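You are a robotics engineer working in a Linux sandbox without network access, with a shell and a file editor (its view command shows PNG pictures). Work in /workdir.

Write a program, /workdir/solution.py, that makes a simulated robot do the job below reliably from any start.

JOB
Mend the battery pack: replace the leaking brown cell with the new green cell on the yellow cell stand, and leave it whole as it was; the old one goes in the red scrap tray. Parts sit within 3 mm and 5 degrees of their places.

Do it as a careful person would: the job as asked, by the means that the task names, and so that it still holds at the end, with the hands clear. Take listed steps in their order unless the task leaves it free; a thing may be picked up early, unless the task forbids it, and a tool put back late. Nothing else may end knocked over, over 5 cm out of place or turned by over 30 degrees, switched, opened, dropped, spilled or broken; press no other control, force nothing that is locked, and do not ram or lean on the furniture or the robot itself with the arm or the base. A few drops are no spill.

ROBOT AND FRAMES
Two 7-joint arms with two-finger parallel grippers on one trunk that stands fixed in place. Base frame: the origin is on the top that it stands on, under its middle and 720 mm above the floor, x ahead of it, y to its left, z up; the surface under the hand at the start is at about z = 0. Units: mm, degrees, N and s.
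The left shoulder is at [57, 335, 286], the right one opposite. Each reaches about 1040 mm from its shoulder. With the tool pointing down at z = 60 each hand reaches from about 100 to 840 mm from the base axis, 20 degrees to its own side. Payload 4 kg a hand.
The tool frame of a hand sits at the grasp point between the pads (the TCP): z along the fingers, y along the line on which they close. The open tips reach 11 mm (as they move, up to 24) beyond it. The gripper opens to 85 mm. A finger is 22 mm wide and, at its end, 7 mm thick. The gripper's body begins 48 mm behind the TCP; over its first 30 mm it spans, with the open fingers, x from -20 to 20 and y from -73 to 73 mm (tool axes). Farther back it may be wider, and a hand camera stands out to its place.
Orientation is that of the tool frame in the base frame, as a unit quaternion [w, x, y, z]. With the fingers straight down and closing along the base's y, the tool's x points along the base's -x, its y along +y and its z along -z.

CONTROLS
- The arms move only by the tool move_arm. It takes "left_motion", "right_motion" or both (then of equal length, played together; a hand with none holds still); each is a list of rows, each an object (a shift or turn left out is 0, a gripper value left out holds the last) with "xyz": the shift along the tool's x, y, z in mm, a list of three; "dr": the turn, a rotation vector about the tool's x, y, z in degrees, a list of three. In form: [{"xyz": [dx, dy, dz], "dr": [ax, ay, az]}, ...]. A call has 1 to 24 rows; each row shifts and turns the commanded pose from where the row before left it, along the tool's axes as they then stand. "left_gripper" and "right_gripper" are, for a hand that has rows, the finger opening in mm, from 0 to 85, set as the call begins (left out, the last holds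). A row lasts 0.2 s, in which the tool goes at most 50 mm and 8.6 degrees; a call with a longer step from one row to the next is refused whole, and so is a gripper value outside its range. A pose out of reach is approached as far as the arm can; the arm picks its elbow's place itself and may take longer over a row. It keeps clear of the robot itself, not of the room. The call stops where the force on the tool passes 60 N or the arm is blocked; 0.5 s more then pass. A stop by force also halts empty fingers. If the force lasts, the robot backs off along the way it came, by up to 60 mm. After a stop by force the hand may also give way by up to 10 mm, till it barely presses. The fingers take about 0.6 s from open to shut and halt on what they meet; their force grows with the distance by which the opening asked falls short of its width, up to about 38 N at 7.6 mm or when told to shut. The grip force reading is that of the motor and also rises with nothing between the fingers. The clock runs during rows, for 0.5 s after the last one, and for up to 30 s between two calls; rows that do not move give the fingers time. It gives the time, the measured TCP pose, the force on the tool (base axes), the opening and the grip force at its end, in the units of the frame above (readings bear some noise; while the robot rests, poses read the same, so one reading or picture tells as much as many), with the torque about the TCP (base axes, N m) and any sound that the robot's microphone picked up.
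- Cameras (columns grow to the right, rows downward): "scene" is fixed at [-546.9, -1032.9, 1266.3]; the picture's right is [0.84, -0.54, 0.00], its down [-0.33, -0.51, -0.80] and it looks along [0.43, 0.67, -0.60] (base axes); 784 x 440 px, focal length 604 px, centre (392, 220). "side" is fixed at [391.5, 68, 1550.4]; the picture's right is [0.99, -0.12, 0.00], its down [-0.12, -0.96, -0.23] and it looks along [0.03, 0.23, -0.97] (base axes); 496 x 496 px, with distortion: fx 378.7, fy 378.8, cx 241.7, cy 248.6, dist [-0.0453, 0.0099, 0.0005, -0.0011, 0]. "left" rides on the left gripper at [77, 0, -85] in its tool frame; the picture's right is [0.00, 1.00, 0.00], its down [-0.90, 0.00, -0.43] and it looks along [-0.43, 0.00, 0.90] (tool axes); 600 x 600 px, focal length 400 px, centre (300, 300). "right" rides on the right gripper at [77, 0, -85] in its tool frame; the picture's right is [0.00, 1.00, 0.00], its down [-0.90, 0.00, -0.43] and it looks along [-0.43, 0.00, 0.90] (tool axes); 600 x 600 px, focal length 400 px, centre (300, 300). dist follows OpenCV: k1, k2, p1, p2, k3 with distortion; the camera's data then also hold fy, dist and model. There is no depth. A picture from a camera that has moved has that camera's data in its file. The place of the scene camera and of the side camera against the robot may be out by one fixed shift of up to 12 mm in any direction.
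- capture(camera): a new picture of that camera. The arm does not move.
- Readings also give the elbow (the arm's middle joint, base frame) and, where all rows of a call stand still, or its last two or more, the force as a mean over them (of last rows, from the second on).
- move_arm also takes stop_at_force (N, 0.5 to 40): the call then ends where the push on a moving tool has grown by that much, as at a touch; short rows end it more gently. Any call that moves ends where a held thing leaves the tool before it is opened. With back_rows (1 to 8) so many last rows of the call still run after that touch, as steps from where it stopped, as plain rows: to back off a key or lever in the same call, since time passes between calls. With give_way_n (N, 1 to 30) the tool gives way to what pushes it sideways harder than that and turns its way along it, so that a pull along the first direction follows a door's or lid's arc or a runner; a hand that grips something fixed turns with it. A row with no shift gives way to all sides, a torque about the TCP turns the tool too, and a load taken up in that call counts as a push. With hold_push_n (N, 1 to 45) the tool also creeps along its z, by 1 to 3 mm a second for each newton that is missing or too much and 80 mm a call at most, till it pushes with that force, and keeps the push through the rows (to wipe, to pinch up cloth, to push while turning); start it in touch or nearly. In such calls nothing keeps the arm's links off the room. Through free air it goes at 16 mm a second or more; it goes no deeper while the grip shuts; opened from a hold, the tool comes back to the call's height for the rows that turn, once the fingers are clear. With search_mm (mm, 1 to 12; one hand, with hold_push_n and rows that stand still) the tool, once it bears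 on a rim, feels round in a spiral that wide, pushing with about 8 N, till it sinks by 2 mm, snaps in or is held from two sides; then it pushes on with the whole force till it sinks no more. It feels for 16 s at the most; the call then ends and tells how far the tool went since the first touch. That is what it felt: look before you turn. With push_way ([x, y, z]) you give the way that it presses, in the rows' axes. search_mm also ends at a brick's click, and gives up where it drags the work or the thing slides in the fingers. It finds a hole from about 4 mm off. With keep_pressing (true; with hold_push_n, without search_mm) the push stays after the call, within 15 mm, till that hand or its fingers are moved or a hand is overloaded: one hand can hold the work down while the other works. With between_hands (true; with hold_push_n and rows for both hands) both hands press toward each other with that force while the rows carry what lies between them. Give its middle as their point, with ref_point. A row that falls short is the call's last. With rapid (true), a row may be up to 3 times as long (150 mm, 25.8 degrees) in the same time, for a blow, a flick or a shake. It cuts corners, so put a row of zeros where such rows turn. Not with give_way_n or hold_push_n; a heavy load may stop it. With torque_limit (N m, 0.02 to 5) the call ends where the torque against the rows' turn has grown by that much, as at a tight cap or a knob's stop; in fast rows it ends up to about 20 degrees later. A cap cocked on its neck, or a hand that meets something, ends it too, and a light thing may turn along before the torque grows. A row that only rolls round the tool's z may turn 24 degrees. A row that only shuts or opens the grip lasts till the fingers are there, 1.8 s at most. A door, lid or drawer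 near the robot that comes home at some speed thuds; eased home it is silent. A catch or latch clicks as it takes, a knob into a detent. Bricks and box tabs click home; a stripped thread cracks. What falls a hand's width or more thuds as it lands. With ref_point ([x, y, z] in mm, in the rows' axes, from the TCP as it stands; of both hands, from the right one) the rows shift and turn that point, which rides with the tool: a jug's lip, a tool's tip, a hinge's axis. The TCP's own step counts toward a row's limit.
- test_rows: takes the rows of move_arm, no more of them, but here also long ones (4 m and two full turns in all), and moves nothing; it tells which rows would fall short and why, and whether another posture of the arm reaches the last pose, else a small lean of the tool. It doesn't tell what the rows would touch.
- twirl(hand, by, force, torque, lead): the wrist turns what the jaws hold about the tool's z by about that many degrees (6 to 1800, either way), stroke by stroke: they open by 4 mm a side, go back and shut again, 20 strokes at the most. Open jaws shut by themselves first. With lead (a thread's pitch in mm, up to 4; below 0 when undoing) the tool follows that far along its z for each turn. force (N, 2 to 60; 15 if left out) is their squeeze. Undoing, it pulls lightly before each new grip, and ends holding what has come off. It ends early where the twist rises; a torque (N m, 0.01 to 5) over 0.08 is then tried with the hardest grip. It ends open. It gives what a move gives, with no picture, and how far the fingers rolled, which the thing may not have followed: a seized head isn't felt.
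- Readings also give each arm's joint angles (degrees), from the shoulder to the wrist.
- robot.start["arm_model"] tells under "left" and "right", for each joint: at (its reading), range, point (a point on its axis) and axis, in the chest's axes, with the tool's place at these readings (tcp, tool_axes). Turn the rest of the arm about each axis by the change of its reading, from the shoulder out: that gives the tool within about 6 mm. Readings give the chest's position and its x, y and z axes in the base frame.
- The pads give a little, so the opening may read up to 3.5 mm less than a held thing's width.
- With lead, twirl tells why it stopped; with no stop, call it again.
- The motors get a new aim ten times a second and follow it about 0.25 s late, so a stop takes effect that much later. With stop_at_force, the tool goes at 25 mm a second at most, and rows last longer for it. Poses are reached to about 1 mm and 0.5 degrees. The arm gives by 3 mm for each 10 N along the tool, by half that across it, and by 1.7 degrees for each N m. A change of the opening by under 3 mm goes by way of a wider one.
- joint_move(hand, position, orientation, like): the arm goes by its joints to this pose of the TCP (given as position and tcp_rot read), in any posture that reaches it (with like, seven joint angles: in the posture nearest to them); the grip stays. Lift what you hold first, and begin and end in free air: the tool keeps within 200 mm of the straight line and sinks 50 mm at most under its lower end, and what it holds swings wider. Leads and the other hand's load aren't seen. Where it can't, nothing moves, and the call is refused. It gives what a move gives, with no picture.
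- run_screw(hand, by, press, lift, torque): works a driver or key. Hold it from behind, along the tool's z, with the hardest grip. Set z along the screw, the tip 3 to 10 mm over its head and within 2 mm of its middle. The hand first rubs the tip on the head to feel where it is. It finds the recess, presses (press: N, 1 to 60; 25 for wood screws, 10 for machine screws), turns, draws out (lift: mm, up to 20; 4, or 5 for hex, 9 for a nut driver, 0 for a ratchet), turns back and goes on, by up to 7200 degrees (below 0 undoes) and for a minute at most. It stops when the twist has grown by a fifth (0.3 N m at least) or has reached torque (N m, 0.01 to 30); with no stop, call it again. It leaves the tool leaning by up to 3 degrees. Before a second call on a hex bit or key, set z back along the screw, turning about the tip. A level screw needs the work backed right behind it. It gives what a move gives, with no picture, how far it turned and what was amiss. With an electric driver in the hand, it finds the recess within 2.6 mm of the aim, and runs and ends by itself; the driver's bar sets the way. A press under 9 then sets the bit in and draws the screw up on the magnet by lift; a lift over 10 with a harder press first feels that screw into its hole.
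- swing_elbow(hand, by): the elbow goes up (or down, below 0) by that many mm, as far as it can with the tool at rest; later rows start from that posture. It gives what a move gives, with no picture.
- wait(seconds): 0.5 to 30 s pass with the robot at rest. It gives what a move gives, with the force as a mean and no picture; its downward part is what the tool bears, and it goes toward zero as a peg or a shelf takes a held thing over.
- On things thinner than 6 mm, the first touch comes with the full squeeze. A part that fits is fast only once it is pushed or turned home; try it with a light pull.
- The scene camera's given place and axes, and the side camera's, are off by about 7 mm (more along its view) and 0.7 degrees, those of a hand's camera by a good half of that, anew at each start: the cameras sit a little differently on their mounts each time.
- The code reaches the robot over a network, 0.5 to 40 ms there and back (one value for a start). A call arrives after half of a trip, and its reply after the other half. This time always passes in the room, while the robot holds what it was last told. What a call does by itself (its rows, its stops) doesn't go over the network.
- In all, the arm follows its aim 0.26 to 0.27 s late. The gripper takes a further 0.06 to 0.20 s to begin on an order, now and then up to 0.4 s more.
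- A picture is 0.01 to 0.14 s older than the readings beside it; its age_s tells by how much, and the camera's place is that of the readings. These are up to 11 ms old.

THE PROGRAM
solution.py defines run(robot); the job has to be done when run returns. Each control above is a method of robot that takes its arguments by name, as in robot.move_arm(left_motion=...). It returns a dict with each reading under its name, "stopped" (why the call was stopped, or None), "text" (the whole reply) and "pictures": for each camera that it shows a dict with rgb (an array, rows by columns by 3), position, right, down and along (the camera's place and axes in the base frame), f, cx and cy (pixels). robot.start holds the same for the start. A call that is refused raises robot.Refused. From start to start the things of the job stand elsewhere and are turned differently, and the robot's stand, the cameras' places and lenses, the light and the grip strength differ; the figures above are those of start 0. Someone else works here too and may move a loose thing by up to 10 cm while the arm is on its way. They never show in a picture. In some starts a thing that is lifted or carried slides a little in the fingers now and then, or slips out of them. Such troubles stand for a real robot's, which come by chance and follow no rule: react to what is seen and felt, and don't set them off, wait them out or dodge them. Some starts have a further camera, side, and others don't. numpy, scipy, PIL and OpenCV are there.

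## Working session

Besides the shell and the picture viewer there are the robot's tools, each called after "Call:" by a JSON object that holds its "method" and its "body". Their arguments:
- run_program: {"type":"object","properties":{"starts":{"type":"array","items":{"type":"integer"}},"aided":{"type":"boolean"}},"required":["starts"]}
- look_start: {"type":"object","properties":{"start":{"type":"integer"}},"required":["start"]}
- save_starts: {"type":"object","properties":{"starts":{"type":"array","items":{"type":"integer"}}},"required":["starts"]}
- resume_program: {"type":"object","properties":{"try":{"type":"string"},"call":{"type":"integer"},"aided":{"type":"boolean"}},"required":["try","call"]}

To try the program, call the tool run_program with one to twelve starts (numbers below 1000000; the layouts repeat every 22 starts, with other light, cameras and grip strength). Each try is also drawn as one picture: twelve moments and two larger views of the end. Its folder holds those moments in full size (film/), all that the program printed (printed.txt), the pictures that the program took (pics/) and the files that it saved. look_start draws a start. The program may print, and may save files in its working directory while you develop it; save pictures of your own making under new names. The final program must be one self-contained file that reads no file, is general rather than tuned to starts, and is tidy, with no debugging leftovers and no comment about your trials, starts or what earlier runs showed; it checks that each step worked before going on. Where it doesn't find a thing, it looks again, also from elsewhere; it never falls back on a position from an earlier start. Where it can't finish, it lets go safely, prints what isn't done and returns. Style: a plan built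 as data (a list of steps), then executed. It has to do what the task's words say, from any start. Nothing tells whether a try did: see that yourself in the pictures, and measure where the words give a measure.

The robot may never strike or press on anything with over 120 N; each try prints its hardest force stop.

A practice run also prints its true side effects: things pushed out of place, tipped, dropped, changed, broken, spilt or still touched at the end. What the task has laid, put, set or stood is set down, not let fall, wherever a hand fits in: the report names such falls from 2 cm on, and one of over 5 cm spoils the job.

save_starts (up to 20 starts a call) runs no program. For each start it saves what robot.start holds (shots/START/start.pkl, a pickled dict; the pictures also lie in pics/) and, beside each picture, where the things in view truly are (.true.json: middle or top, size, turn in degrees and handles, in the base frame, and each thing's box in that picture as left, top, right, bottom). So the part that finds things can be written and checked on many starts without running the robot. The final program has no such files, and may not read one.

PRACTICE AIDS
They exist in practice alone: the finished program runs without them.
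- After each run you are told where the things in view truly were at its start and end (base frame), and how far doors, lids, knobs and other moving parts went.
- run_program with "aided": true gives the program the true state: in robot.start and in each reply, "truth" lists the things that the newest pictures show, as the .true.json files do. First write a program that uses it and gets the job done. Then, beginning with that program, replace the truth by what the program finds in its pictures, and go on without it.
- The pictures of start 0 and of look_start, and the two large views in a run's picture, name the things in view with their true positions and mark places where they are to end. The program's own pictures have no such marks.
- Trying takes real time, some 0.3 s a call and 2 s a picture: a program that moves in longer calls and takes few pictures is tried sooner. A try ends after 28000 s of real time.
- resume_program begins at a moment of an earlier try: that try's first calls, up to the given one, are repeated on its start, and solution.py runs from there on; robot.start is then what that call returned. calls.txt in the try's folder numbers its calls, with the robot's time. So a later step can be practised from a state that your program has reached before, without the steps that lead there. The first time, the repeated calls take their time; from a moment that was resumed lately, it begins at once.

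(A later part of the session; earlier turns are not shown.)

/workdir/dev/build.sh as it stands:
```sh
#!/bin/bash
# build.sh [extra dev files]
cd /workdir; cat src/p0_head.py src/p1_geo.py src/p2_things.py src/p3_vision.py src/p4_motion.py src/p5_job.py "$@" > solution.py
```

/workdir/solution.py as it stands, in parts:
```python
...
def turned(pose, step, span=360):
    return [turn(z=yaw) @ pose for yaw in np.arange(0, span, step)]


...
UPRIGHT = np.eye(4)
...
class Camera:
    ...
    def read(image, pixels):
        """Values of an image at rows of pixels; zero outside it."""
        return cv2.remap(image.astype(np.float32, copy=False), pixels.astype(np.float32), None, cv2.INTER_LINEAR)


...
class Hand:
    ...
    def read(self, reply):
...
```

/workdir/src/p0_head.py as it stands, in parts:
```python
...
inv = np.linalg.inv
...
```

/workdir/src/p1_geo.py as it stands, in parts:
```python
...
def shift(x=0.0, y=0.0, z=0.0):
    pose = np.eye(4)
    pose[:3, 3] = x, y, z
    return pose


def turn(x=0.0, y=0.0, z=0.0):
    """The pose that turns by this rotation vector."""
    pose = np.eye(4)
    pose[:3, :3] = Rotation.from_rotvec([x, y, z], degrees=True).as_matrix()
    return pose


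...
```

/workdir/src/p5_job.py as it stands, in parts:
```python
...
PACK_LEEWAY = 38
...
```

```bash
cd /workdir && sed -n 520,1014p src/p5_job.py
```

```text
        for grasp in grasps(thing, pose):
            score, number, posture = self.right.best(approaches(grasp.tools, rise), grasp.cost, opening(grasp.width))
            if score + (60 - np.min(places.costs) if places else 0) > best[0]:
                tool = grasp.tools[number]
                score += self.prospect(thing, held_as(thing, inv(tool) @ pose), grasp.width, places)
                best = max(best, (score, tool, grasp.width, posture), key=lambda item: item[0])
        if best[1] is None:
            raise NoGrasp(f'no grasp takes the {thing.name} to its place')
        return best[1:]

    def take(self, thing, places):
        """Grasps the thing so that it can go to one of the places. Tells how far it has to be lifted to be clear."""
        hand = self.right
        for _ in range(4):
            believed = self.pose_of(thing)
            rise = max(HOVER, OVER_PACK - thing.bottom(believed)) if self.on_pack(thing) else HOVER
            tool, width, posture = self.plan_grasp(thing, places, rise)
            hand.fingers(opening(width))
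            hand.travel(posture)
            self.refind(self.pack if thing.fitted else thing, hand.look())
            pose = self.pose_of(thing)
            if thing.is_cell and not thing.fitted and stands(inv(believed) @ pose):
                pose = pose @ turn(z=-yaw_of(inv(believed) @ pose))
            poised, tool = approaches(pose @ inv(believed) @ tool[None], rise)[0]
            if max(apart(hand.pose, poised)) < 8:
                hand.line(poised)
                hand.grasp(thing, pose, tool, width)
                return rise
        raise Trouble(f'the {thing.name} does not stay in its place')

    def has_caught(self, rise):
        """Pulls lightly at the cover in the fingers. If that brings the weight of the whole pack, it is left on."""
        hand, cover, start = self.right, self.right.load, self.right.aim
        if cover.name != 'cover' or cover.offset(hand.pose @ hand.hold, self.pack.pose @ cover.seat) > 15:
            return False
        hand.line(above(start, 5), 1)
        self.set_fitted(cover, hand.weight() > 2)
        if cover.fitted:
            hand.feel(above(start, -2), 1)
            hand.release()
            hand.line(above(start, rise))
        return cover.fitted

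    def pick(self, thing, places):
        rise = self.take(thing, places)
        if self.has_caught(rise):
            raise Trouble('the cover has caught on the pack')
        self.set_fitted(thing, False)
        self.right.lift(rise)

    def hand_over(self):
        """The left hand takes the right one's load by its top. The two lean alike, each to its own side."""
        left, right, thing = self.left, self.right, self.right.load
        gap, meetings, right.sure_hold = opening(thing.width), [], False
        for tool, cost in takeovers(thing, right.hold, right.width):
            between = frame_at(tool[:3, 3] / 2, (0, 0, 1) - tool[:3, 2], (0, 0, -1) - tool[:3, 2])
            for point, yaw in itertools.product(MEETING_POINTS, (-30, 0, 30)):
                pose = shift(*point) @ turn(z=yaw) @ inv(between)
                meetings.append((pose, [pose @ tool @ shift(z=-HOVER), pose @ tool], cost + 4 * exposure(point)))
        if not meetings:
            raise Trouble(f'the left hand cannot get at the {thing.name}')
        offers, paths, costs = (np.array(column) for column in zip(*meetings))
        offers = np.stack([offers, offers @ shift(z=-HOVER)], 1)
        self.rest(left)
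        left.fingers(gap)
        number = right.approach(offers, costs - left.ease(paths, gap), opening(right.width), 'the left hand')
        planned = offers[number, 0] @ right.hold
        right.look()
        path = right.pose @ right.hold @ inv(planned) @ paths[number]
        left.approach(path[None], 0, gap, f'the {thing.name}')
        left.grasp(thing, right.pose @ right.hold, path[1], thing.width)
        left.attitude = UPRIGHT
        right.release()
        right.line(right.aim @ shift(z=-HOVER), 4)

    def put(self, hand, places, container=None):
        """Sets the load down at the best of the places, which may be in a container."""
        thing = hand.load
        goal = places.poses[hand.approach(places.paths(hand.hold), places.costs, opening(hand.width), 'a free place')]
        view = hand.look()
        if container:
            believed = container.pose
            self.refind(container, view)
            if max(apart(believed, container.pose)) > 6:
                raise Trouble(f'the {container.name} has been moved')
            goal = container.pose @ inv(believed) @ goal
        down = goal @ inv(hand.hold)
        hand.line(above(down, HOVER))
        if not hand.feel(above(down, 10), 4) and not hand.feel(above(down, -22), 1.5):
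            raise Trouble(f'the {thing.name} did not touch down')
        if hand.pose[2, 3] > down[2, 3] + 12:
            raise Trouble(f'the {thing.name} touched something too early')
        hand.release()
        thing.pose = goal
        hand.line(above(hand.aim, HOVER))

    def places_for(self, hand):
        return self.free_places(hand.load, shift(*hand.pose[:3, 3]) @ hand.attitude)

    def set_down(self, hand):
        """Sets the load down on a free place; the left hand does that if the right one holds it the wrong way up."""
        fallen = not (hand.load.is_cell or stands(hand.attitude))
        if fallen and hand.sure_hold and any(takeovers(hand.load, hand.hold, hand.width)):
            self.hand_over()
            hand = self.left
        places = self.places_for(hand)
        with contextlib.suppress(NoWay):
            self.rest(hand.other)
        self.put(hand, places)
        self.rest(self.left)

    def access(self, thing, pose, ignored=None):
        """How easily the right hand would get at the thing in that pose."""
        ways, ease = grasps(thing, pose), -100
        with self.ignoring(ignored):
            for width in {grasp.width for grasp in ways}:
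                tools = np.concatenate([grasp.tools for grasp in ways if grasp.width == width])
                ease = max(ease, *self.right.ease(approaches(tools, HOVER), opening(width)))
        return ease

    def push_clear(self, thing):
        """Pushes a loose part to where the fingers can get at it, and finds it again."""
        ways, thing.misses = [], 0
        for by, cost in () if thing.fitted else clear_shifts(thing, self.surroundings(thing) + self.fixtures):
            cost -= self.access(thing, shift(*by) @ thing.pose, thing)
            ways += [(path, cost + more) for path, more in pushes(thing, by)]
        if not ways:
            raise NoGrasp(f'the {thing.name} cannot be pushed')
        paths, costs = (np.array(column) for column in zip(*ways))
        with self.ignoring(thing):
            ease = {hand: hand.ease(paths, 0) - costs for hand in (self.right, self.left)}
        hand = max(ease, key=lambda hand: ease[hand].max())
        if ease[hand].max() == -np.inf:
            raise NoGrasp(f'no hand gets behind the {thing.name}')
        self.rest(hand.other)
        hand.fingers(0)
        _, start, *_, end, _ = paths[hand.approach(paths[:, :2], -ease[hand], 0, f'the {thing.name}')]
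        if hand.feel(start, 4, 5):
            raise Trouble(f'the fingers met something on their way to the {thing.name}')
        hand.feel(end, 4, 6)
        thing.pose, thing.last_pose = None, hand.pose @ inv(start) @ thing.pose
        self.take_stock()

    def draw_pack_out(self):
        """Draws the pack a little way from the robot to give the hands more room. This is done once at most."""
        pack, cover, hand = self.pack, self.things['cover'], self.right
        points = place(pack.pose, pack.points(12))
        shifts = [pose @ shift(PACK_LEEWAY) @ inv(pose) for pose in turned(UPRIGHT, 30)]
        shifts = [by for by in shifts if nearest(self.surroundings(pack), place(by, points)).min() > 5]
        if self.pack_drawn or not shifts:
            raise NoGrasp('the pack is hemmed in')
        by = max(shifts, key=lambda by: nearest(self.fixtures, place(by, points)).min())
        ways = grasps(cover, pack.pose @ (cover.seat if cover.fitted else shift(z=-15)))
        paths = descents(np.array([grasp.tools[0] for grasp in ways]), 75)
        gap, costs = opening(cover.width), np.array([grasp.cost for grasp in ways])
        with self.ignoring(pack):
            costs -= hand.ease(by @ paths, gap)
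        hand.fingers(gap)
        poised, tool = paths[hand.approach(paths, costs, gap, 'the pack')]
        self.check_pack(hand)
        hand.grasp(pack, pack.pose, tool, cover.width)
        self.pack_drawn = True
        try:
            hand.feel(by @ tool, 2, 10)
        finally:
            if hand.load:
                hand.release()
        pack.pose = pack.last_pose
        hand.line(above(hand.aim, poised[2, 3] - tool[2, 3]))

    def carry_clear(self, thing):
        """Carries a part to a free place, by way of the left hand if it has to be turned over and that can be done."""
        pose = self.pose_of(thing)
        if not thing.is_cell and not stands(pose):
            with contextlib.suppress(NoGrasp):
                self.pick(thing, None)
        if not self.right.load:
            self.pick(thing, self.free_places(thing, pose))
        self.set_down(self.right)

    def in_the_way(self, thing):
        """The thing itself, and then the loose parts that keep the hand from it."""
        yield thing
        pose = self.pose_of(thing)
        for other in self.others(thing):
            if other.name in LOOSE_PARTS and self.access(thing, pose, other) > self.access(thing, pose) + 10:
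                yield other

    def bring_out(self, thing):
        """Moves a part into the open, or else one that is in its way. Carrying goes before pushing."""
        for move in (self.carry_clear, self.push_clear):
            for part in self.in_the_way(thing):
                with contextlib.suppress(NoGrasp):
                    return move(part)
        if not thing.fitted:
            raise Trouble(f'the {thing.name} is hemmed in')
        return self.draw_pack_out()

    def fetch(self, thing, places):
        """Picks the thing up for one of the places. If no grasp will do that, it is brought out for the next try."""
        try:
            self.pick(thing, places)
        except NoGrasp:
            self.bring_out(thing)
            raise

    def free_hands(self, keeping=None):
        for hand in (self.left, self.right):
            if hand.load not in (None, keeping):
                self.set_down(hand)

    def set_upright(self, thing):
        for _ in range(5):
            self.inspect(thing.name)
            if stands(self.pose_of(thing)):
                return
            self.bring_out(thing)
        raise Trouble(f'the {thing.name} does not stand')

    def on_pack(self, thing):
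        points = place(inv(self.pack.pose) @ self.pose_of(thing), thing.points(10))
        return (np.abs(points[:, :2]) < (75, 35)).all(1).any()

    def in_tray(self, cell):
        middle = place(inv(self.things['tray'].pose) @ cell.pose, [(0, 0, CELL_LENGTH / 2)])[0]
        return abs(middle[0]) < 50 and abs(middle[1]) < 35

    def plan_opening(self):
        """Which hand pulls the cover and which holds the nose down, each with its pose and posture."""
        cover = self.things['cover']
        ways = grasps(cover, self.pose_of(cover))
        pulls, pull_costs = np.array([grasp.tools[0] for grasp in ways]), np.array([grasp.cost for grasp in ways])
        presses, press_costs = nose_presses(self.pack)
        rise, gap = OVER_PACK - cover.seat[2, 3], opening(cover.width)
        lifted = box(self.pose_of(cover), (-73, -21, 0), (73, 21, 63 + rise))
        best = (-np.inf, None, None)
        for puller, holder, crossing in ((self.left, self.right, 0), (self.right, self.left, 25)):
            pulling = puller.options(descents(pulls, rise), pull_costs + crossing, gap, alone=True)
            scores, numbers, postures = holder.options(descents(above(presses, 8), 20), press_costs, 0, alone=True)
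            if not len(scores):
                continue
            low = holder.arm.follow(postures, presses[numbers])[0]
            centres, radii = holder.arm.spheres(np.vstack([postures, low]), 0)
            centres = np.hstack(np.split(centres, 2))
            radii = np.tile(radii, 2)
            cover_room = (lifted(centres) - radii).min(1)
            scores = np.where(cover_room > 3, scores + 2 * cover_room.clip(0, 12), -np.inf)
            kept = np.argsort(-scores)[:300]
            for score, number, posture in zip(*pulling):
                if score + scores.max() + 37 <= best[0]:
                    break
                q = puller.arm.follow([posture] * 2, descents(pulls[[number]], rise)[0])[0]
                spheres, sizes = puller.arm.spheres(q, gap)
                solid = balls(spheres.reshape(-1, 3), np.tile(sizes + sizes.clip(0, 50) / 5, 2))
                room = (solid(centres[kept]) - radii).min(1)
                totals = np.where(room > 5, score + scores[kept] + 1.5 * room.clip(0, 25), -np.inf)
                if totals.max() > best[0]:
                    choice = kept[totals.argmax()]
                    best = (totals.max(), (puller, pulls[number], posture),
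                            (holder, presses[numbers[choice]], postures[choice]))
        if best[1] is None:
            raise NoGrasp('the hands cannot both get at the pack')
        return best[1:]

    def pull_cover(self):
        cover = self.things['cover']
        self.rest(self.left)
        self.refind(self.pack, self.close_up(self.pack))
        try:
            (puller, pull, pull_posture), (holder, press, press_posture) = self.plan_opening()
        except NoGrasp:
            self.draw_pack_out()
            raise
        puller.fingers(opening(cover.width))
        holder.fingers(0)
        postures = {puller: pull_posture, holder: press_posture}
        try:
            for hand in (self.right, self.left):
                hand.travel(postures[hand])
        except NoWay:
            self.rest(self.right)
            for hand in (self.left, self.right):
                hand.travel(postures[hand])
        self.check_pack(puller)
        puller.grasp(cover, self.pose_of(cover), pull, cover.width)
        try:
            if not holder.feel(above(press, -8), 2, 5) or holder.pose[2, 3] > press[2, 3] + 5:
                raise Trouble('the holding hand missed the nose')
            holder.rows(STILL * 3, hold_push_n=15, push_way=(-holder.pose[2, :3]).tolist(), keep_pressing=True)
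            if puller.feel(above(pull, 12), 1, 30) or puller.weight() > 2.5:
                puller.straight(pull, 1)
                raise Trouble('the cover does not come off')
            self.set_fitted(cover, False)
            puller.lift(OVER_PACK - cover.bottom(puller.aim @ puller.hold))
        finally:
            holder.straight(above(holder.aim, 28), 4)

    def lower_into_seat(self, thing, seat):
        """Feels the load down to this pose. Where it catches, it is tried again a little to the side.

        The cover catches with an end wall on the board, and so has to go towards the end that bears.
        """
        hand, lift, along = self.right, 0, 0
        force, slack = (7, 18) if thing.is_cell else (TOUCH, 5)

        def height():
            return (hand.pose @ hand.hold - seat)[2, 3]

        for nudge in NUDGES:
            goal = shift(*self.pack.pose[:3, :3] @ ((along, 0, 0) if along else nudge)) @ seat @ inv(hand.hold)
            hand.line(above(goal, height() + lift), 2)
            if not hand.feel(above(goal, -9), 2, force):
                break
            if 'snap' in hand.reply['text'] or height() < slack:
                return
            slid = not thing.is_cell and hand.has_slid()
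            if height() < slack:
                return
            if slid:
                raise Trouble(f'the {thing.name} has slid in the fingers')
            if thing.name == 'cover':
                end, middle = place(inv(self.pack.pose), [hand.bearing(), (hand.pose @ hand.hold)[:3, 3]])[:, 0]
                along = middle + end / 55
            lift = 5
        hand.sure_hold = False
        raise Trouble(f'the {thing.name} does not find its seat')

    def best_side(self):
        """The number of the seat pose to which the right hand can best bring its load, or None."""
        hand = self.right
        return hand.best(seat_places(self.pack, hand.load).paths(hand.hold), 0, opening(hand.width))[1]

    def is_ready_to_seat(self, hand):
        return hand is self.right and hand.sure_hold and stands(hand.attitude) and self.best_side() is not None

    def seat_load(self):
        """Looks at the pack and at the right hand's load from beside the seat, then lowers the load into it."""
        pack, hand, thing, side = self.pack, self.right, self.right.load, self.best_side()
        if side is None:
            raise Trouble(f'the {thing.name} cannot be brought to its seat')
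        hover = seat_places(pack, thing).paths(hand.hold)[side, 0]
        offsets = np.array(list(itertools.product((-30, 0, 30, 60), (-90, -70, -50, 50, 70, 90), (10, 40))))
        poses = np.array([shift(*(turn(z=yaw_of(hover))[:3, :3] @ offset)) @ hover for offset in offsets])
        self.refind(pack, hand.look_at(place(pack.pose, pack.points(15)), poses, norm(offsets, axis=1) / 8))
        places = seat_places(pack, thing)
        hand.approach(places.paths(hand.hold)[[side]], 0, opening(hand.width), f'the seat of the {thing.name}')
        self.lower_into_seat(thing, places.poses[side])
        hand.release()
        hand.line(above(hand.aim, HOVER))

    # ---- the steps of the plan

    def get_ready(self):
        for hand in (self.left, self.right):
            hand.fingers(85)
            hand.line(above(hand.aim, max(0, 380 - hand.aim[2, 3])), 25)

    def set_aside(self, name):
        thing = self.things[name]
        if name == 'cover' and thing.fitted:
            self.pull_cover()
        self.free_hands()
        for _ in range(4):
            if not self.on_pack(thing):
                return
            self.bring_out(thing)
        raise Trouble(f'the {name} is still on the pack')

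    def scrap_old_cell(self):
        cell, tray = self.things['old cell'], self.things['tray']
        self.free_hands(cell)
        if not self.right.load and not cell.fitted:
            self.inspect('old cell')
        if not self.right.load and (cell.fitted or not self.in_tray(cell)):
            self.fetch(cell, tray_places(tray))
        if self.right.load:
            self.put(self.right, tray_places(tray), tray)
        view = self.close_up(tray)
        self.refind(tray, view)
        if view.share_of('brown', place(tray.pose, lattice((-48, -33, 12), (48, 33, 12), 2))) < 0.03:
            cell.pose = None
            raise Trouble('the old cell is not in the tray')

    def fit_in(self, name):
        thing = self.things[name]
        if name == 'cover' and not self.things['board'].fitted:
            self.fit_in('board')
        self.free_hands(thing)
        holder = self.holder_of(thing)
        if holder and not self.is_ready_to_seat(holder):
            self.set_down(holder)
        if not self.right.load and not thing.fitted:
            self.set_upright(thing)
        if not thing.fitted:
            if not self.right.load:
                self.fetch(thing, seat_places(self.pack, thing))
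            self.seat_load()
            self.check_seat(thing)

    def secure_cover(self):
        """Presses the cover home; a light pull must then bring the weight of the whole pack."""
        cover, hand = self.things['cover'], self.right
        if not cover.fitted:
            self.fit_in('cover')
        rise = self.take(cover, seat_places(self.pack, cover))
        hand.feel(above(hand.aim, -8), 1, 10)
        if not self.has_caught(rise):
            hand.lift(rise)
            raise Trouble('the cover has not caught')

    def withdraw(self):
        self.rest(self.left)
        self.rest(self.right)

    # ---- after trouble

    def take_stock(self):
        """Frees the hands, sees whether the pack has been pushed, and finds what has been lost."""
        for hand in (self.left, self.right):
            hand.shunned += [hand.goal] * (hand.goal is not None)
            if hand.load and hand.load.fitted:
                hand.release()
        for hand in (self.left, self.right, self.left):
            hand.back_off(200)
        if not self.left.load:
            self.rest(self.left)
        if not self.right.load and self.pack.pose is not None:
            self.sight(self.pack, self.overview(*self.pack.pose[:2, 3], yaw_of(self.right.pose), 300))
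        if self.lost():
            self.survey(1)

    def recover(self):
        """Takes stock. A cover that has come down on the pack is taken off, as it may have unseated the board."""
        self.take_stock()
        cover, board = self.things['cover'], self.things['board']
        if board.fitted and cover.pose is not None and self.on_pack(cover):
            self.inspect('cover')
            if not cover.fitted:
                self.set_aside('cover')
        if board.fitted and cover.pose is not None:
            self.check_seat(board)

    def let_go(self):
        """Sets down what is still held, and takes the hands away."""
        for hand in (self.left, self.right):
            if hand.load:
                try:
                    self.put(hand, self.places_for(hand))
                except Trouble:
                    hand.straight(above(hand.aim, -hand.aim[2, 3]), 4, stop_at_force=TOUCH)
                    hand.release()
            hand.back_off(200)
        self.withdraw()


PLAN = [
    ('raise the hands', Job.get_ready),
    ('find the things on the bench', Job.survey),
    ('calibrate the hand camera', Job.calibrate),
    ('look at the new cell', Job.inspect, 'new cell'),
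    ('take the cover off', Job.set_aside, 'cover'),
    ('take the contact board off', Job.set_aside, 'board'),
    ('find the leaking cell', Job.spot_old_cell),
    ('put the leaking cell in the scrap tray', Job.scrap_old_cell),
    ('fit the new cell', Job.fit_in, 'new cell'),
    ('see that the pack holds five green cells', Job.check_cells),
    ('fit the contact board', Job.fit_in, 'board'),
    ('fit the cover', Job.fit_in, 'cover'),
    ('press the cover home and try it', Job.secure_cover),
    ('take the hands away', Job.withdraw),
]


def attempt(job, title, step, *arguments, tries=8):
    """Does one step, again and again if need be. Tells whether it worked."""
    job.left.shunned, job.right.shunned = [], []
    for tried in range(tries):
        try:
            if tried:
                job.recover()
            step(job, *arguments)
            return True
        except Exception as trouble:    # whatever it is, the hands must not be left in the midst of things
            print(f'{title}: {trouble}')
    return False


def run(robot):
    job = Job(robot)
    for number, step in enumerate(PLAN):
        if not attempt(job, *step):
            attempt(job, 'let go', Job.let_go, tries=1)
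            print('Not done: ' + '; '.join(title for title, *_ in PLAN[number:]))
            return
    print('The pack is mended.')
```

```bash
cd /workdir && python - <<'E'
p='src/p5_job.py'; s=open(p).read()
s=s.replace("shifts = [pose @ shift(PACK_LEEWAY) @ inv(pose) for pose in turned(UPRIGHT, 30)]","shifts = [shift(*PACK_LEEWAY * turn(z=yaw)[:3, 0]) for yaw in range(0, 360, 30)]")
open(p,'w').write(s)
E
cat src/p0_head.py src/p1_geo.py; dev/build.sh; awk 'length>120' solution.py | wc -l; python -c "import solution"; python -m pyflakes solution.py 2>&1 | head
```

```text
"""Mend the battery pack: swap the leaking brown cell for the new green one.

One hand holds the pack down by its nose while the other pulls the cover off. The right hand does the
rest, guided by its camera: board off, old cell into the tray, new cell in, board on, cover on.

Lengths are in mm, angles in degrees, forces in N. A pose is a 4 x 4 matrix in the base frame.
"""
import contextlib
import functools
import itertools
from dataclasses import dataclass

import cv2
import numpy as np
from scipy.sparse.csgraph import dijkstra
from scipy.spatial.transform import Rotation

inv = np.linalg.inv
norm = np.linalg.norm


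class Trouble(Exception):
    """A step did not go as expected."""


class NoWay(Trouble):
    """An arm cannot get to where it should."""


class NoGrasp(Trouble):
    """The fingers cannot get at a thing."""


# ---------------------------------------------------------------- poses

def shift(x=0.0, y=0.0, z=0.0):
    pose = np.eye(4)
    pose[:3, 3] = x, y, z
    return pose


def turn(x=0.0, y=0.0, z=0.0):
    """The pose that turns by this rotation vector."""
    pose = np.eye(4)
    pose[:3, :3] = Rotation.from_rotvec([x, y, z], degrees=True).as_matrix()
    return pose


def flat(x, y, yaw, z=0.0):
    return shift(x, y, z) @ turn(z=yaw)


def step_of(values):
    return shift(*values[:3]) @ turn(*values[3:])


def pose_from(origin, axes):
    """The pose with this origin and these x, y and z axes, which may be a little out of square."""
    pose = shift(*origin)
    pose[:3, :3] = Rotation.from_matrix(np.transpose(axes)).as_matrix()
    return pose


def frame_at(origin, y, up=(0, 0, 1)):
    """The pose with this origin and this y axis whose z is nearest to up."""
    axes = np.array([np.cross(y, up), y, np.cross(np.cross(y, up), y)])
    pose = shift(*origin)
    pose[:3, :3] = axes.T / norm(axes, axis=1)
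    return pose


def turn_of(pose):
    return Rotation.from_matrix(pose[..., :3, :3]).as_rotvec(degrees=True)


def yaw_of(pose):
    return np.degrees(np.arctan2(pose[1, 0], pose[0, 0]))


def place(pose, points):
    """Points of a body (m x 3) at one pose or at many."""
    return np.asarray(points, float) @ np.swapaxes(pose[..., :3, :3], -1, -2) + pose[..., None, :3, 3]


def apart(a, b):
    """Distance and angle between two poses."""
    return norm(a[:3, 3] - b[:3, 3]), norm(turn_of(inv(a) @ b))


def wrap(angle):
    return (angle + 180.0) % 360.0 - 180.0


FINGERS_DOWN = turn(y=180)


# ---------------------------------------------------------------- the arms

def tip_reach(gap):
    """How far the finger tips reach beyond the TCP at this opening."""
    return np.interp(gap, [0, 20, 42, 60, 85], [24.2, 24.0, 22.0, 19.0, 11.0])


def hand_spheres(gap):
    """Spheres (x, y, z, radius) that cover the hand and the wrist, in the tool frame."""
    tip, half = tip_reach(gap), gap / 2
    knuckles = np.linspace((half + 23, tip - 51), (np.interp(gap, [0, 42], [53, 59]), -63 - 0.28 * gap), 3)
    spheres = []
    for side, edge in itertools.product((-1, 1), (-1, 1)):
        spheres += [((11.5 - radius) * edge, side * (half + radius - 1.5), tip - back, radius)
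                    for back, radius in ((5, 5.5), (15, 6.5), (26, 8))]
        spheres += [(4 * edge, side * (half + 11), tip - 40, 12), (5 * edge, side * (half + 17), tip - 60, 15)]
        spheres += [(5 * edge, side * y, z, 12) for y, z in knuckles]
    for side in (-1, 1):
        spheres += [(0, side * (half / 2 + 24), -72, 21), (82, side * 9, -96, 20), (60, side * 28, -151, 24)]
        spheres += [(-40, side * 7, -back, 19) for back in (91, 111)]
    spheres += [(0, 0, -68, 21), (55, 0, -118, 20)] + [(0, 0, -back, 43) for back in range(105, 300, 35)]
    return np.array(spheres, float)


def spin(axis, angles):
    """Rotation matrices about one axis."""
    cross = np.cross(np.eye(3), axis)
    angles = np.radians(angles)[:, None, None]
    return np.eye(3) + np.sin(angles) * cross + (1 - np.cos(angles)) * (cross @ cross)


class Arm:
    """Kinematics of one arm, from the robot's own model. Works on many postures at once."""

    def __init__(self, start, hand):
        model = start['arm_model'][hand]
        chest = pose_from(start['chest position'], start['chest axes'])
        self.limits = np.array(model['range'])
        self.points = place(chest, model['point'])
        self.axes = np.array(model['axis']) @ chest[:3, :3].T
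        self.axes /= norm(self.axes, axis=1, keepdims=True)
        self.tool = chest @ pose_from(model['tcp'], model['tool_axes'])
        tool, points, axes = self.forward(-np.array([model['at']]))
        self.tool, self.points, self.axes = tool[0], points[0], axes[0]
        self.signs = np.sign(self.axes.sum(1))
        self.shoulder = np.r_[self.points[0, :2], self.points[1, 2]]
        self.column = rod(self.shoulder * (1, 1, 0), self.shoulder, 55)

    def forward(self, q):
        """Tool poses, and a point and the axis of each joint."""
        frame = np.tile(np.eye(4), (len(q), 1, 1))
        joint = frame.copy()
        points, axes = [], []
        for point, axis, angles in zip(self.points, self.axes, np.transpose(q)):
            points.append(frame[:, :3, :3] @ point + frame[:, :3, 3])
            axes.append(frame[:, :3, :3] @ axis)
            joint[:, :3, :3] = spin(axis, angles)
            joint[:, :3, 3] = point - joint[:, :3, :3] @ point
            frame = frame @ joint
        return frame @ self.tool, np.stack(points, 1), np.stack(axes, 1)

    def follow(self, q, poses, rounds=6):
        """The postures nearest to q that reach the poses, and whether they do."""
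        q = np.array(q, float)
        for _ in range(rounds):
            tool, points, axes = self.forward(q)
            miss = np.hstack([(poses - tool)[:, :3, 3] / 300, np.radians(turn_of(poses @ inv(tool)))])
            rates = np.concatenate([np.cross(axes, tool[:, None, :3, 3] - points) / 300, axes], 2)
            square = rates.transpose(0, 2, 1) @ rates + 1e-4 * np.eye(6)
            q += np.degrees(rates @ np.linalg.solve(square, miss[..., None]))[..., 0].clip(-20, 20)
        return q, norm(miss, axis=1) < 0.005

    def postures(self, poses, swing):
        """Elbow-up postures for the poses, the elbow swung aside by so many degrees."""
        upper, fore, hand = np.diff([*self.points[1::2, 2], self.tool[2, 3]])
        reach = poses[:, :3, 3] - hand * poses[:, :3, 2] - self.shoulder
        span = norm(reach, axis=1, keepdims=True).clip(upper - fore + 1, upper + fore - 1)
        line = reach / norm(reach, axis=1, keepdims=True)
        aside = np.cross([0, 0, 1], line)
        aside /= norm(aside, axis=1, keepdims=True) + 1e-9
        swing = np.radians(np.reshape(swing, (-1, 1)))
        out = np.cos(swing) * np.cross(line, aside) + np.sin(swing) * aside
        along = (upper ** 2 - fore ** 2 + span ** 2) / (2 * span)
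        elbow = along * line + np.sqrt(upper ** 2 - along ** 2) * out
        hinge = np.cross(out, line)
        upper_arm = np.stack([np.cross(hinge, elbow / upper), hinge, elbow / upper], 2)
        bend = np.degrees(np.arccos((span[:, 0] ** 2 - upper ** 2 - fore ** 2) / (2 * upper * fore)))
        forearm = upper_arm @ spin(np.array([0, 1, 0]), bend)
        wrist = forearm.transpose(0, 2, 1) @ poses[:, :3, :3] @ self.tool[:3, :3].T
        q = np.c_[self.ball_joint(upper_arm, 2), bend, self.ball_joint(wrist, 0)] * self.signs
        q, reached = self.follow(q, poses, 4)
        return wrap(q), reached

    @staticmethod
    def ball_joint(turns, least):
        """Angles about z, y and z that make these turns, the one numbered least within 90."""
        first = np.arctan2(turns[:, 1, 2], turns[:, 0, 2])
        last = np.arctan2(turns[:, 2, 1], -turns[:, 2, 0])
        angles = np.degrees(np.c_[first, np.arccos(turns[:, 2, 2].clip(-1, 1)), last])
        other = wrap(angles * [1, -1, 1] + [180, 0, 180])
        return np.where(np.abs(angles[:, [least]]) > 90, other, angles)

    def room(self, q):
        """Degrees left to the nearest joint limit; the elbow counts threefold."""
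        left = np.minimum(q - self.limits[:, 0], self.limits[:, 1] - q)
        return (left * [1, 1, 1, 3, 1, 1, 1]).min(-1)

    def spheres(self, q, gap):
        """Centres and radii of spheres over the upper arm (8), the forearm (7) and the hand."""
        tool, points, _ = self.forward(q)
        shoulder, elbow, wrist = points[:, 1:2], points[:, 3:4], points[:, 5:6]
        upper = shoulder + (elbow - shoulder) * np.linspace(0, 1, 8)[:, None]
        fore = elbow + (wrist - elbow) * np.linspace(0, 1, 8)[1:, None]
        hand = hand_spheres(gap)
        radii = np.r_[58, [52] * 6, 58, [48] * 6, 52, hand[:, 3]]
        return np.concatenate([upper, fore, place(tool, hand[:, :3])], 1), radii


# ---------------------------------------------------------------- obstacles

def box(pose, low, high):
    """Distance function of a box."""
    low, high, back = np.array(low, float), np.array(high, float), inv(pose)

    def distance(points):
        over = np.abs(points @ back[:3, :3].T + back[:3, 3] - (low + high) / 2) - (high - low) / 2
        return norm(over.clip(0), axis=-1) + over.max(-1).clip(None, 0)
    return distance


def rod(a, b, radius):
    """Distance function of a rod with round ends."""
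    a, line = np.array(a, float), np.subtract(b, a)

    def distance(points):
        share = ((points - a) @ line / (line @ line)).clip(0, 1)
        return norm(points - a - share[..., None] * line, axis=-1) - radius
    return distance


def balls(centres, radii):
    """Distance function of a set of spheres."""
    def distance(points):
        square = (points ** 2).sum(-1)[..., None] - 2 * points @ centres.T + (centres ** 2).sum(-1)
        return (np.sqrt(square.clip(0)) - radii).min(-1)
    return distance


TRUNK = [rod((0, 0, 0), (0, 0, 55), 54), box(np.eye(4), (-112, -25, 90), (72, 25, 110)),
         rod((-25, 0, 110), (-150, 0, 700), 25), rod((-150, 0, 720), (-130, 0, 800), 65)]
0
python3.13: No module named pyflakes
```

Call:
{"method": "run_program", "body": {"starts": [2321,2322,2323,2324,2325,2326,2327,2328,2329,2330,2331,2332]}}

```text
start 2321: the program ran to its end; ended at 332 s after 184 calls; force stops 0; side effects: none; picture: runs/057_start2321/film.png
truly, at the start (base frame, mm): battery pack case middle [198.0, 41.0, 39.0], turned -99.0 degrees; green cell middle [100.0, 148.0, 33.0], turned 27.0 degrees; pack cover middle [201.0, 58.0, 61.0], turned -99.0 degrees; red scrap tray top [60.0, -170.0, 3.0], turned -90.0 degrees; leaflet middle [391.0, 116.0, 133.0], turned -80.0 degrees; yellow cell stand middle [180.0, -125.0, 10.0], turned -90.0 degrees; soldering station plug middle [774.0, 500.0, 20.0], turned 90.0 degrees; soldering station cord middle [818.0, 515.0, 38.0]
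truly, at the end (base frame, mm): battery pack case middle [199.0, 41.0, 39.0], turned -98.0 degrees; green cell middle [198.0, 36.0, 37.0], turned -56.0 degrees; pack cover middle [201.0, 59.0, 61.0], turned -98.0 degrees; leaking brown cell middle [49.0, -181.0, 12.0], turned 144.0 degrees; red scrap tray top [59.0, -170.0, 3.0], turned -90.0 degrees; alcohol bottle cap middle [280.0, -660.0, 117.0], turned 90.0 degrees; parts washing cup middle [320.0, -560.0, 25.0], turned 90.0 degrees; cleaning alcohol bottle middle [280.0, -660.0, 58.0], turned 90.0 degrees; dusting brush middle [148.0, -515.0, 4.0], turned 10.0 degrees; blackened fuse middle [150.0, -400.0, 3.0], turned 100.0 degrees
truly, parts that move: spares drawer slides from 0 (shut) to 280 (open) mm: 0 at the start, 0 to 0 on the way, 0 at the end; tool drawer slides from 0 (shut) to 280 (open) mm: 0 at the start, 0 to 0 on the way, 0 at the end
The pack is mended.

start 2322: the program ran to its end; ended at 476 s after 260 calls; force stops 0; side effects: none; picture: runs/057_start2322/film.png
truly, at the start (base frame, mm): battery pack case middle [150.0, 110.0, 39.0], turned -73.0 degrees; green cell middle [103.0, -68.0, 9.0], turned -108.0 degrees; pack cover middle [145.0, 127.0, 61.0], turned -73.0 degrees; red scrap tray top [60.0, -170.0, 3.0], turned -90.0 degrees; leaflet middle [325.0, 128.0, 133.0], turned -90.0 degrees; yellow cell stand middle [157.0, -112.0, 10.0], turned -111.0 degrees
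truly, at the end (base frame, mm): battery pack case middle [151.0, 112.0, 39.0], turned -73.0 degrees; green cell middle [152.0, 106.0, 37.0], turned -74.0 degrees; pack cover middle [146.0, 129.0, 61.0], turned -73.0 degrees; leaking brown cell middle [48.0, -181.0, 12.0], turned 145.0 degrees; red scrap tray top [59.0, -170.0, 3.0], turned -90.0 degrees; parts washing cup middle [320.0, -560.0, 25.0], turned 90.0 degrees; dusting brush middle [148.0, -515.0, 4.0], turned 10.0 degrees; blackened fuse middle [150.0, -400.0, 3.0], turned 100.0 degrees
truly, parts that move: spares drawer slides from 0 (shut) to 280 (open) mm: 0 at the start, 0 to 0 on the way, 0 at the end; tool drawer slides from 0 (shut) to 280 (open) mm: 0 at the start, 0 to 0 on the way, 0 at the end
The pack is mended.

start 2323: the program ran to its end; ended at 377 s after 200 calls; force stops 0; side effects: none; picture: runs/057_start2323/film.png
truly, at the start (base frame, mm): battery pack case middle [150.0, 27.0, 39.0], turned -126.0 degrees; green cell middle [322.0, -89.0, 33.0], turned 21.0 degrees; pack cover middle [161.0, 41.0, 61.0], turned -126.0 degrees; red scrap tray top [60.0, -170.0, 3.0], turned -90.0 degrees; leaflet middle [389.0, 172.0, 133.0], turned -104.0 degrees; yellow cell stand middle [180.0, -125.0, 10.0], turned -90.0 degrees
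truly, at the end (base frame, mm): battery pack case middle [149.0, 26.0, 39.0], turned -127.0 degrees; green cell middle [145.0, 22.0, 37.0], turned 127.0 degrees; pack cover middle [159.0, 40.0, 61.0], turned -126.0 degrees; leaking brown cell middle [53.0, -188.0, 12.0], turned 140.0 degrees; red scrap tray top [60.0, -170.0, 3.0], turned -90.0 degrees; alcohol bottle cap middle [280.0, -660.0, 117.0], turned 90.0 degrees; parts washing cup middle [320.0, -560.0, 25.0], turned 90.0 degrees; cleaning alcohol bottle middle [280.0, -660.0, 58.0], turned 90.0 degrees; dusting brush middle [148.0, -515.0, 4.0], turned 10.0 degrees; blackened fuse middle [150.0, -400.0, 3.0], turned 100.0 degrees
truly, parts that move: spares drawer slides from 0 (shut) to 280 (open) mm: 0 at the start, 0 to 0 on the way, 0 at the end; tool drawer slides from 0 (shut) to 280 (open) mm: 0 at the start, 0 to 0 on the way, 0 at the end
The pack is mended.

start 2324: the program ran to its end; ended at 357 s after 198 calls; force stops 0; side effects: none; picture: runs/057_start2324/film.png
truly, at the start (base frame, mm): battery pack case middle [111.0, 94.0, 39.0], turned -78.0 degrees; green cell middle [177.0, -189.0, 33.0], turned 112.0 degrees; pack cover middle [108.0, 111.0, 61.0], turned -78.0 degrees; red scrap tray top [60.0, -170.0, 3.0], turned -90.0 degrees; leaflet middle [311.0, 147.0, 133.0], turned -97.0 degrees; yellow cell stand middle [180.0, -125.0, 10.0], turned -90.0 degrees
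truly, at the end (base frame, mm): battery pack case middle [112.0, 94.0, 39.0], turned -79.0 degrees; green cell middle [113.0, 88.0, 37.0], turned -180.0 degrees; pack cover middle [109.0, 111.0, 61.0], turned -79.0 degrees; leaking brown cell middle [50.0, -183.0, 12.0], turned -38.0 degrees; red scrap tray top [60.0, -170.0, 3.0], turned -90.0 degrees; alcohol bottle cap middle [280.0, -660.0, 117.0], turned 90.0 degrees; parts washing cup middle [320.0, -560.0, 25.0], turned 90.0 degrees; cleaning alcohol bottle middle [280.0, -660.0, 58.0], turned 90.0 degrees; dusting brush middle [148.0, -515.0, 4.0], turned 10.0 degrees; blackened fuse middle [150.0, -400.0, 3.0], turned 100.0 degrees
truly, parts that move: spares drawer slides from 0 (shut) to 280 (open) mm: 0 at the start, 0 to 0 on the way, 0 at the end; tool drawer slides from 0 (shut) to 280 (open) mm: 0 at the start, 0 to 0 on the way, 0 at the end
The pack is mended.

start 2325: the program ran to its end; ended at 402 s after 196 calls; force stops 0; side effects: none; picture: runs/057_start2325/film.png
truly, at the start (base frame, mm): battery pack case middle [168.0, 194.0, 39.0], turned -35.0 degrees; green cell middle [182.0, 85.0, 33.0], turned 146.0 degrees; pack cover middle [154.0, 204.0, 61.0], turned -35.0 degrees; red scrap tray top [60.0, -170.0, 3.0], turned -90.0 degrees; leaflet middle [392.0, 91.0, 133.0], turned -87.0 degrees; yellow cell stand middle [180.0, -125.0, 10.0], turned -90.0 degrees; red scrap tray middle [60.0, -170.0, 12.0], turned -90.0 degrees
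truly, at the end (base frame, mm): battery pack case middle [168.0, 194.0, 39.0], turned -34.0 degrees; green cell middle [172.0, 191.0, 37.0], turned 103.0 degrees; pack cover middle [154.0, 204.0, 61.0], turned -34.0 degrees; leaking brown cell middle [55.0, -191.0, 12.0], turned -40.0 degrees; red scrap tray top [60.0, -170.0, 3.0], turned -90.0 degrees; parts washing cup middle [320.0, -560.0, 25.0], turned 90.0 degrees; cleaning alcohol bottle middle [280.0, -660.0, 58.0], turned 90.0 degrees; dusting brush middle [148.0, -515.0, 4.0], turned 10.0 degrees; blackened fuse middle [150.0, -400.0, 3.0], turned 100.0 degrees
truly, parts that move: spares drawer slides from 0 (shut) to 280 (open) mm: 0 at the start, 0 to 0 on the way, 0 at the end; tool drawer slides from 0 (shut) to 280 (open) mm: 0 at the start, 0 to 0 on the way, 0 at the end
The pack is mended.

start 2326: the program ran to its end; ended at 353 s after 187 calls; force stops 0; side effects: none; picture: runs/057_start2326/film.png
truly, at the start (base frame, mm): battery pack case middle [101.0, 159.0, 39.0], turned -175.0 degrees; green cell middle [234.0, 111.0, 33.0], turned -27.0 degrees; pack cover middle [118.0, 160.0, 61.0], turned -175.0 degrees; red scrap tray top [60.0, -170.0, 3.0], turned -90.0 degrees; leaflet middle [402.0, 185.0, 133.0], turned -87.0 degrees; yellow cell stand middle [180.0, -125.0, 10.0], turned -90.0 degrees; red scrap tray middle [60.0, -170.0, 12.0], turned -90.0 degrees
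truly, at the end (base frame, mm): battery pack case middle [99.0, 160.0, 39.0], turned -175.0 degrees; green cell middle [163.0, 165.0, 37.0], turned -175.0 degrees; green cell middle [140.0, 163.0, 37.0], turned -175.0 degrees; green cell middle [117.0, 161.0, 37.0], turned -175.0 degrees; green cell middle [94.0, 159.0, 37.0], turned -27.0 degrees; blue contact board middle [117.0, 161.0, 76.0], turned -175.0 degrees; pack cover middle [117.0, 161.0, 61.0], turned -175.0 degrees; leaking brown cell middle [51.0, -185.0, 12.0], turned -39.0 degrees; red scrap tray top [60.0, -170.0, 3.0], turned -90.0 degrees; alcohol bottle cap middle [280.0, -660.0, 117.0], turned 90.0 degrees; parts washing cup middle [320.0, -560.0, 25.0], turned 90.0 degrees; cleaning alcohol bottle middle [280.0, -660.0, 58.0], turned 90.0 degrees; dusting brush middle [148.0, -515.0, 4.0], turned 10.0 degrees; blackened fuse middle [150.0, -400.0, 3.0], turned 100.0 degrees
truly, parts that move: spares drawer slides from 0 (shut) to 280 (open) mm: 0 at the start, 0 to 0 on the way, 0 at the end; tool drawer slides from 0 (shut) to 280 (open) mm: 0 at the start, 0 to 0 on the way, 0 at the end
The pack is mended.

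start 2327: the program ran to its end; ended at 351 s after 190 calls; force stops 0; side effects: none; picture: runs/057_start2327/film.png
truly, at the start (base frame, mm): battery pack case middle [127.0, 157.0, 39.0], turned -109.0 degrees; green cell middle [160.0, 3.0, 33.0], turned -153.0 degrees; pack cover middle [132.0, 174.0, 61.0], turned -109.0 degrees; red scrap tray top [60.0, -170.0, 3.0], turned -90.0 degrees; leaflet middle [351.0, 135.0, 133.0], turned -85.0 degrees; yellow cell stand middle [180.0, -125.0, 10.0], turned -90.0 degrees; soldering station plug middle [774.0, 500.0, 20.0], turned 90.0 degrees
truly, at the end (base frame, mm): battery pack case middle [125.0, 160.0, 39.0], turned -110.0 degrees; green cell middle [123.0, 155.0, 37.0], turned -85.0 degrees; pack cover middle [131.0, 177.0, 61.0], turned -110.0 degrees; leaking brown cell middle [49.0, -179.0, 12.0], turned 143.0 degrees; red scrap tray top [59.0, -170.0, 3.0], turned -90.0 degrees; alcohol bottle cap middle [280.0, -660.0, 117.0], turned 90.0 degrees; parts washing cup middle [320.0, -560.0, 25.0], turned 90.0 degrees; cleaning alcohol bottle middle [280.0, -660.0, 58.0], turned 90.0 degrees; dusting brush middle [148.0, -515.0, 4.0], turned 10.0 degrees; blackened fuse middle [150.0, -400.0, 3.0], turned 100.0 degrees
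truly, parts that move: spares drawer slides from 0 (shut) to 280 (open) mm: 0 at the start, 0 to 0 on the way, 0 at the end; tool drawer slides from 0 (shut) to 280 (open) mm: 0 at the start, 0 to 0 on the way, 0 at the end
The pack is mended.

start 2328: the program ran to its end; ended at 372 s after 196 calls; force stops 0; side effects: none; picture: runs/057_start2328/film.png
truly, at the start (base frame, mm): battery pack case middle [136.0, 32.0, 39.0], turned -54.0 degrees; green cell middle [171.0, -214.0, 33.0], turned -25.0 degrees; pack cover middle [126.0, 46.0, 61.0], turned -54.0 degrees; red scrap tray top [60.0, -170.0, 3.0], turned -90.0 degrees; leaflet middle [400.0, 130.0, 133.0], turned -103.0 degrees; parts washing cup middle [320.0, -560.0, 25.0], turned 90.0 degrees
truly, at the end (base frame, mm): battery pack case middle [134.0, 35.0, 39.0], turned -54.0 degrees; green cell middle [138.0, 31.0, 37.0], turned -106.0 degrees; pack cover middle [124.0, 49.0, 61.0], turned -54.0 degrees; leaking brown cell middle [55.0, -192.0, 12.0], turned -38.0 degrees; red scrap tray top [59.0, -170.0, 3.0], turned -90.0 degrees; alcohol bottle cap middle [280.0, -660.0, 117.0], turned 90.0 degrees; parts washing cup middle [320.0, -560.0, 25.0], turned 90.0 degrees; cleaning alcohol bottle middle [280.0, -660.0, 58.0], turned 90.0 degrees; dusting brush middle [148.0, -515.0, 4.0], turned 10.0 degrees; blackened fuse middle [150.0, -400.0, 3.0], turned 100.0 degrees
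truly, parts that move: spares drawer slides from 0 (shut) to 280 (open) mm: 0 at the start, 0 to 0 on the way, 0 at the end; tool drawer slides from 0 (shut) to 280 (open) mm: 0 at the start, 0 to 0 on the way, 0 at the end
The pack is mended.

start 2329: the program ran to its end; ended at 382 s after 207 calls; force stops 0; side effects: none; picture: runs/057_start2329/film.png
truly, at the start (base frame, mm): battery pack case middle [201.0, 35.0, 39.0], turned -94.0 degrees; green cell middle [219.0, 166.0, 33.0], turned -70.0 degrees; pack cover middle [202.0, 52.0, 61.0], turned -94.0 degrees; red scrap tray top [60.0, -170.0, 3.0], turned -90.0 degrees; leaflet middle [402.0, 101.0, 133.0], turned -81.0 degrees; yellow cell stand middle [180.0, -125.0, 10.0], turned -90.0 degrees
truly, at the end (base frame, mm): battery pack case middle [202.0, 34.0, 39.0], turned -94.0 degrees; pack cover middle [204.0, 52.0, 61.0], turned -94.0 degrees; leaking brown cell middle [53.0, -190.0, 12.0], turned -40.0 degrees; red scrap tray top [60.0, -170.0, 3.0], turned -90.0 degrees; alcohol bottle cap middle [280.0, -660.0, 117.0], turned 90.0 degrees; parts washing cup middle [320.0, -560.0, 25.0], turned 90.0 degrees; cleaning alcohol bottle middle [280.0, -660.0, 58.0], turned 90.0 degrees; dusting brush middle [148.0, -515.0, 4.0], turned 10.0 degrees; blackened fuse middle [150.0, -400.0, 3.0], turned 100.0 degrees
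truly, parts that move: spares drawer slides from 0 (shut) to 280 (open) mm: 0 at the start, 0 to 0 on the way, 0 at the end; tool drawer slides from 0 (shut) to 280 (open) mm: 0 at the start, 0 to 0 on the way, 0 at the end
fit the cover: the right arm has lost the cover
The pack is mended.

start 2330: the program ran to its end; ended at 320 s after 188 calls; force stops 0; side effects: none; picture: runs/057_start2330/film.png
truly, at the start (base frame, mm): battery pack case middle [143.0, 125.0, 39.0], turned -83.0 degrees; green cell middle [217.0, -34.0, 33.0], turned 70.0 degrees; pack cover middle [141.0, 143.0, 61.0], turned -83.0 degrees; red scrap tray top [60.0, -170.0, 3.0], turned -90.0 degrees; leaflet middle [399.0, 87.0, 133.0], turned -84.0 degrees; soldering station switch middle [764.0, 669.0, 47.0], slid to 0.0 (shut 0.0, open 8.0); yellow cell stand middle [180.0, -125.0, 10.0], turned -90.0 degrees; soldering station plug middle [774.0, 500.0, 20.0], turned 90.0 degrees; soldering heat dial middle [808.0, 667.0, 48.0], turned to 0.0 degrees (shut 0.0, open 120.0); soldering station middle [788.0, 635.0, 12.0], turned 180.0 degrees
truly, at the end (base frame, mm): battery pack case middle [145.0, 125.0, 39.0], turned -84.0 degrees; pack cover middle [143.0, 142.0, 61.0], turned -84.0 degrees; leaking brown cell middle [50.0, -184.0, 12.0], turned -38.0 degrees; red scrap tray top [60.0, -170.0, 3.0], turned -90.0 degrees; alcohol bottle cap middle [280.0, -660.0, 117.0], turned 90.0 degrees; parts washing cup middle [320.0, -560.0, 25.0], turned 90.0 degrees; cleaning alcohol bottle middle [280.0, -660.0, 58.0], turned 90.0 degrees; dusting brush middle [148.0, -515.0, 4.0], turned 10.0 degrees; blackened fuse middle [150.0, -400.0, 3.0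], turned 100.0 degrees
truly, parts that move: soldering station switch slides from 0 (shut) to 8 (open) mm: 0 at the start, 0 to 0 on the way, 0 at the end; soldering heat dial turns from 0 (shut) to 120 (open) degrees: 0 at the start, 0 to 0 on the way, 0 at the end; spares drawer slides from 0 (shut) to 280 (open) mm: 0 at the start, 0 to 0 on the way, 0 at the end; tool drawer slides from 0 (shut) to 280 (open) mm: 0 at the start, 0 to 0 on the way, 0 at the end
The pack is mended.

start 2331: the program ran to its end; ended at 395 s after 218 calls; force stops 0; side effects: none; picture: runs/057_start2331/film.png
truly, at the start (base frame, mm): battery pack case middle [197.0, 172.0, 39.0], turned -94.0 degrees; green cell middle [99.0, 68.0, 33.0], turned 54.0 degrees; pack cover middle [198.0, 189.0, 61.0], turned -94.0 degrees; red scrap tray top [60.0, -170.0, 3.0], turned -90.0 degrees; leaflet middle [353.0, 186.0, 133.0], turned -88.0 degrees; soldering station switch middle [764.0, 669.0, 47.0], slid to 0.0 (shut 0.0, open 8.0); soldering station plug middle [774.0, 500.0, 20.0], turned 90.0 degrees; yellow cell stand middle [180.0, -125.0, 10.0], turned -90.0 degrees; soldering station cord middle [818.0, 515.0, 38.0]; soldering station middle [788.0, 635.0, 12.0], turned 180.0 degrees; soldering heat dial middle [808.0, 667.0, 48.0], turned to 0.0 degrees (shut 0.0, open 120.0)
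truly, at the end (base frame, mm): battery pack case middle [198.0, 178.0, 39.0], turned -94.0 degrees; green cell middle [198.0, 172.0, 37.0], turned -69.0 degrees; pack cover middle [200.0, 195.0, 61.0], turned -94.0 degrees; leaking brown cell middle [60.0, -171.0, 12.0], turned 0.0 degrees; red scrap tray top [60.0, -170.0, 3.0], turned -90.0 degrees; alcohol bottle cap middle [280.0, -660.0, 117.0], turned 90.0 degrees; parts washing cup middle [320.0, -560.0, 25.0], turned 90.0 degrees; cleaning alcohol bottle middle [280.0, -660.0, 58.0], turned 90.0 degrees; dusting brush middle [148.0, -515.0, 4.0], turned 10.0 degrees; blackened fuse middle [150.0, -400.0, 3.0], turned 100.0 degrees
truly, parts that move: soldering station switch slides from 0 (shut) to 8 (open) mm: 0 at the start, 0 to 0 on the way, 0 at the end; soldering heat dial turns from 0 (shut) to 120 (open) degrees: 0 at the start, 0 to 0 on the way, 0 at the end; spares drawer slides from 0 (shut) to 280 (open) mm: 0 at the start, 0 to 0 on the way, 0 at the end; tool drawer slides from 0 (shut) to 280 (open) mm: 0 at the start, 0 to 0 on the way, 0 at the end
put the leaking cell in the scrap tray: the right arm has lost the old cell
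The pack is mended.

start 2332: the program ran to its end; ended at 342 s after 187 calls; force stops 0; side effects: none; picture: runs/057_start2332/film.png
truly, at the start (base frame, mm): battery pack case middle [150.0, 48.0, 39.0], turned -106.0 degrees; green cell middle [248.0, 41.0, 33.0], turned -26.0 degrees; pack cover middle [155.0, 65.0, 61.0], turned -106.0 degrees; red scrap tray top [60.0, -170.0, 3.0], turned -90.0 degrees; leaflet middle [393.0, 160.0, 133.0], turned -93.0 degrees; yellow cell stand middle [180.0, -125.0, 10.0], turned -90.0 degrees
truly, at the end (base frame, mm): battery pack case middle [147.0, 45.0, 39.0], turned -107.0 degrees; pack cover middle [152.0, 62.0, 61.0], turned -107.0 degrees; leaking brown cell middle [53.0, -188.0, 12.0], turned 140.0 degrees; red scrap tray top [60.0, -170.0, 3.0], turned -90.0 degrees; alcohol bottle cap middle [280.0, -660.0, 117.0], turned 90.0 degrees; parts washing cup middle [320.0, -560.0, 25.0], turned 90.0 degrees; cleaning alcohol bottle middle [280.0, -660.0, 58.0], turned 90.0 degrees; dusting brush middle [148.0, -515.0, 4.0], turned 10.0 degrees; blackened fuse middle [150.0, -400.0, 3.0], turned 100.0 degrees
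truly, parts that move: spares drawer slides from 0 (shut) to 280 (open) mm: 0 at the start, 0 to 0 on the way, 0 at the end; tool drawer slides from 0 (shut) to 280 (open) mm: 0 at the start, 0 to 0 on the way, 0 at the end
The pack is mended.
```

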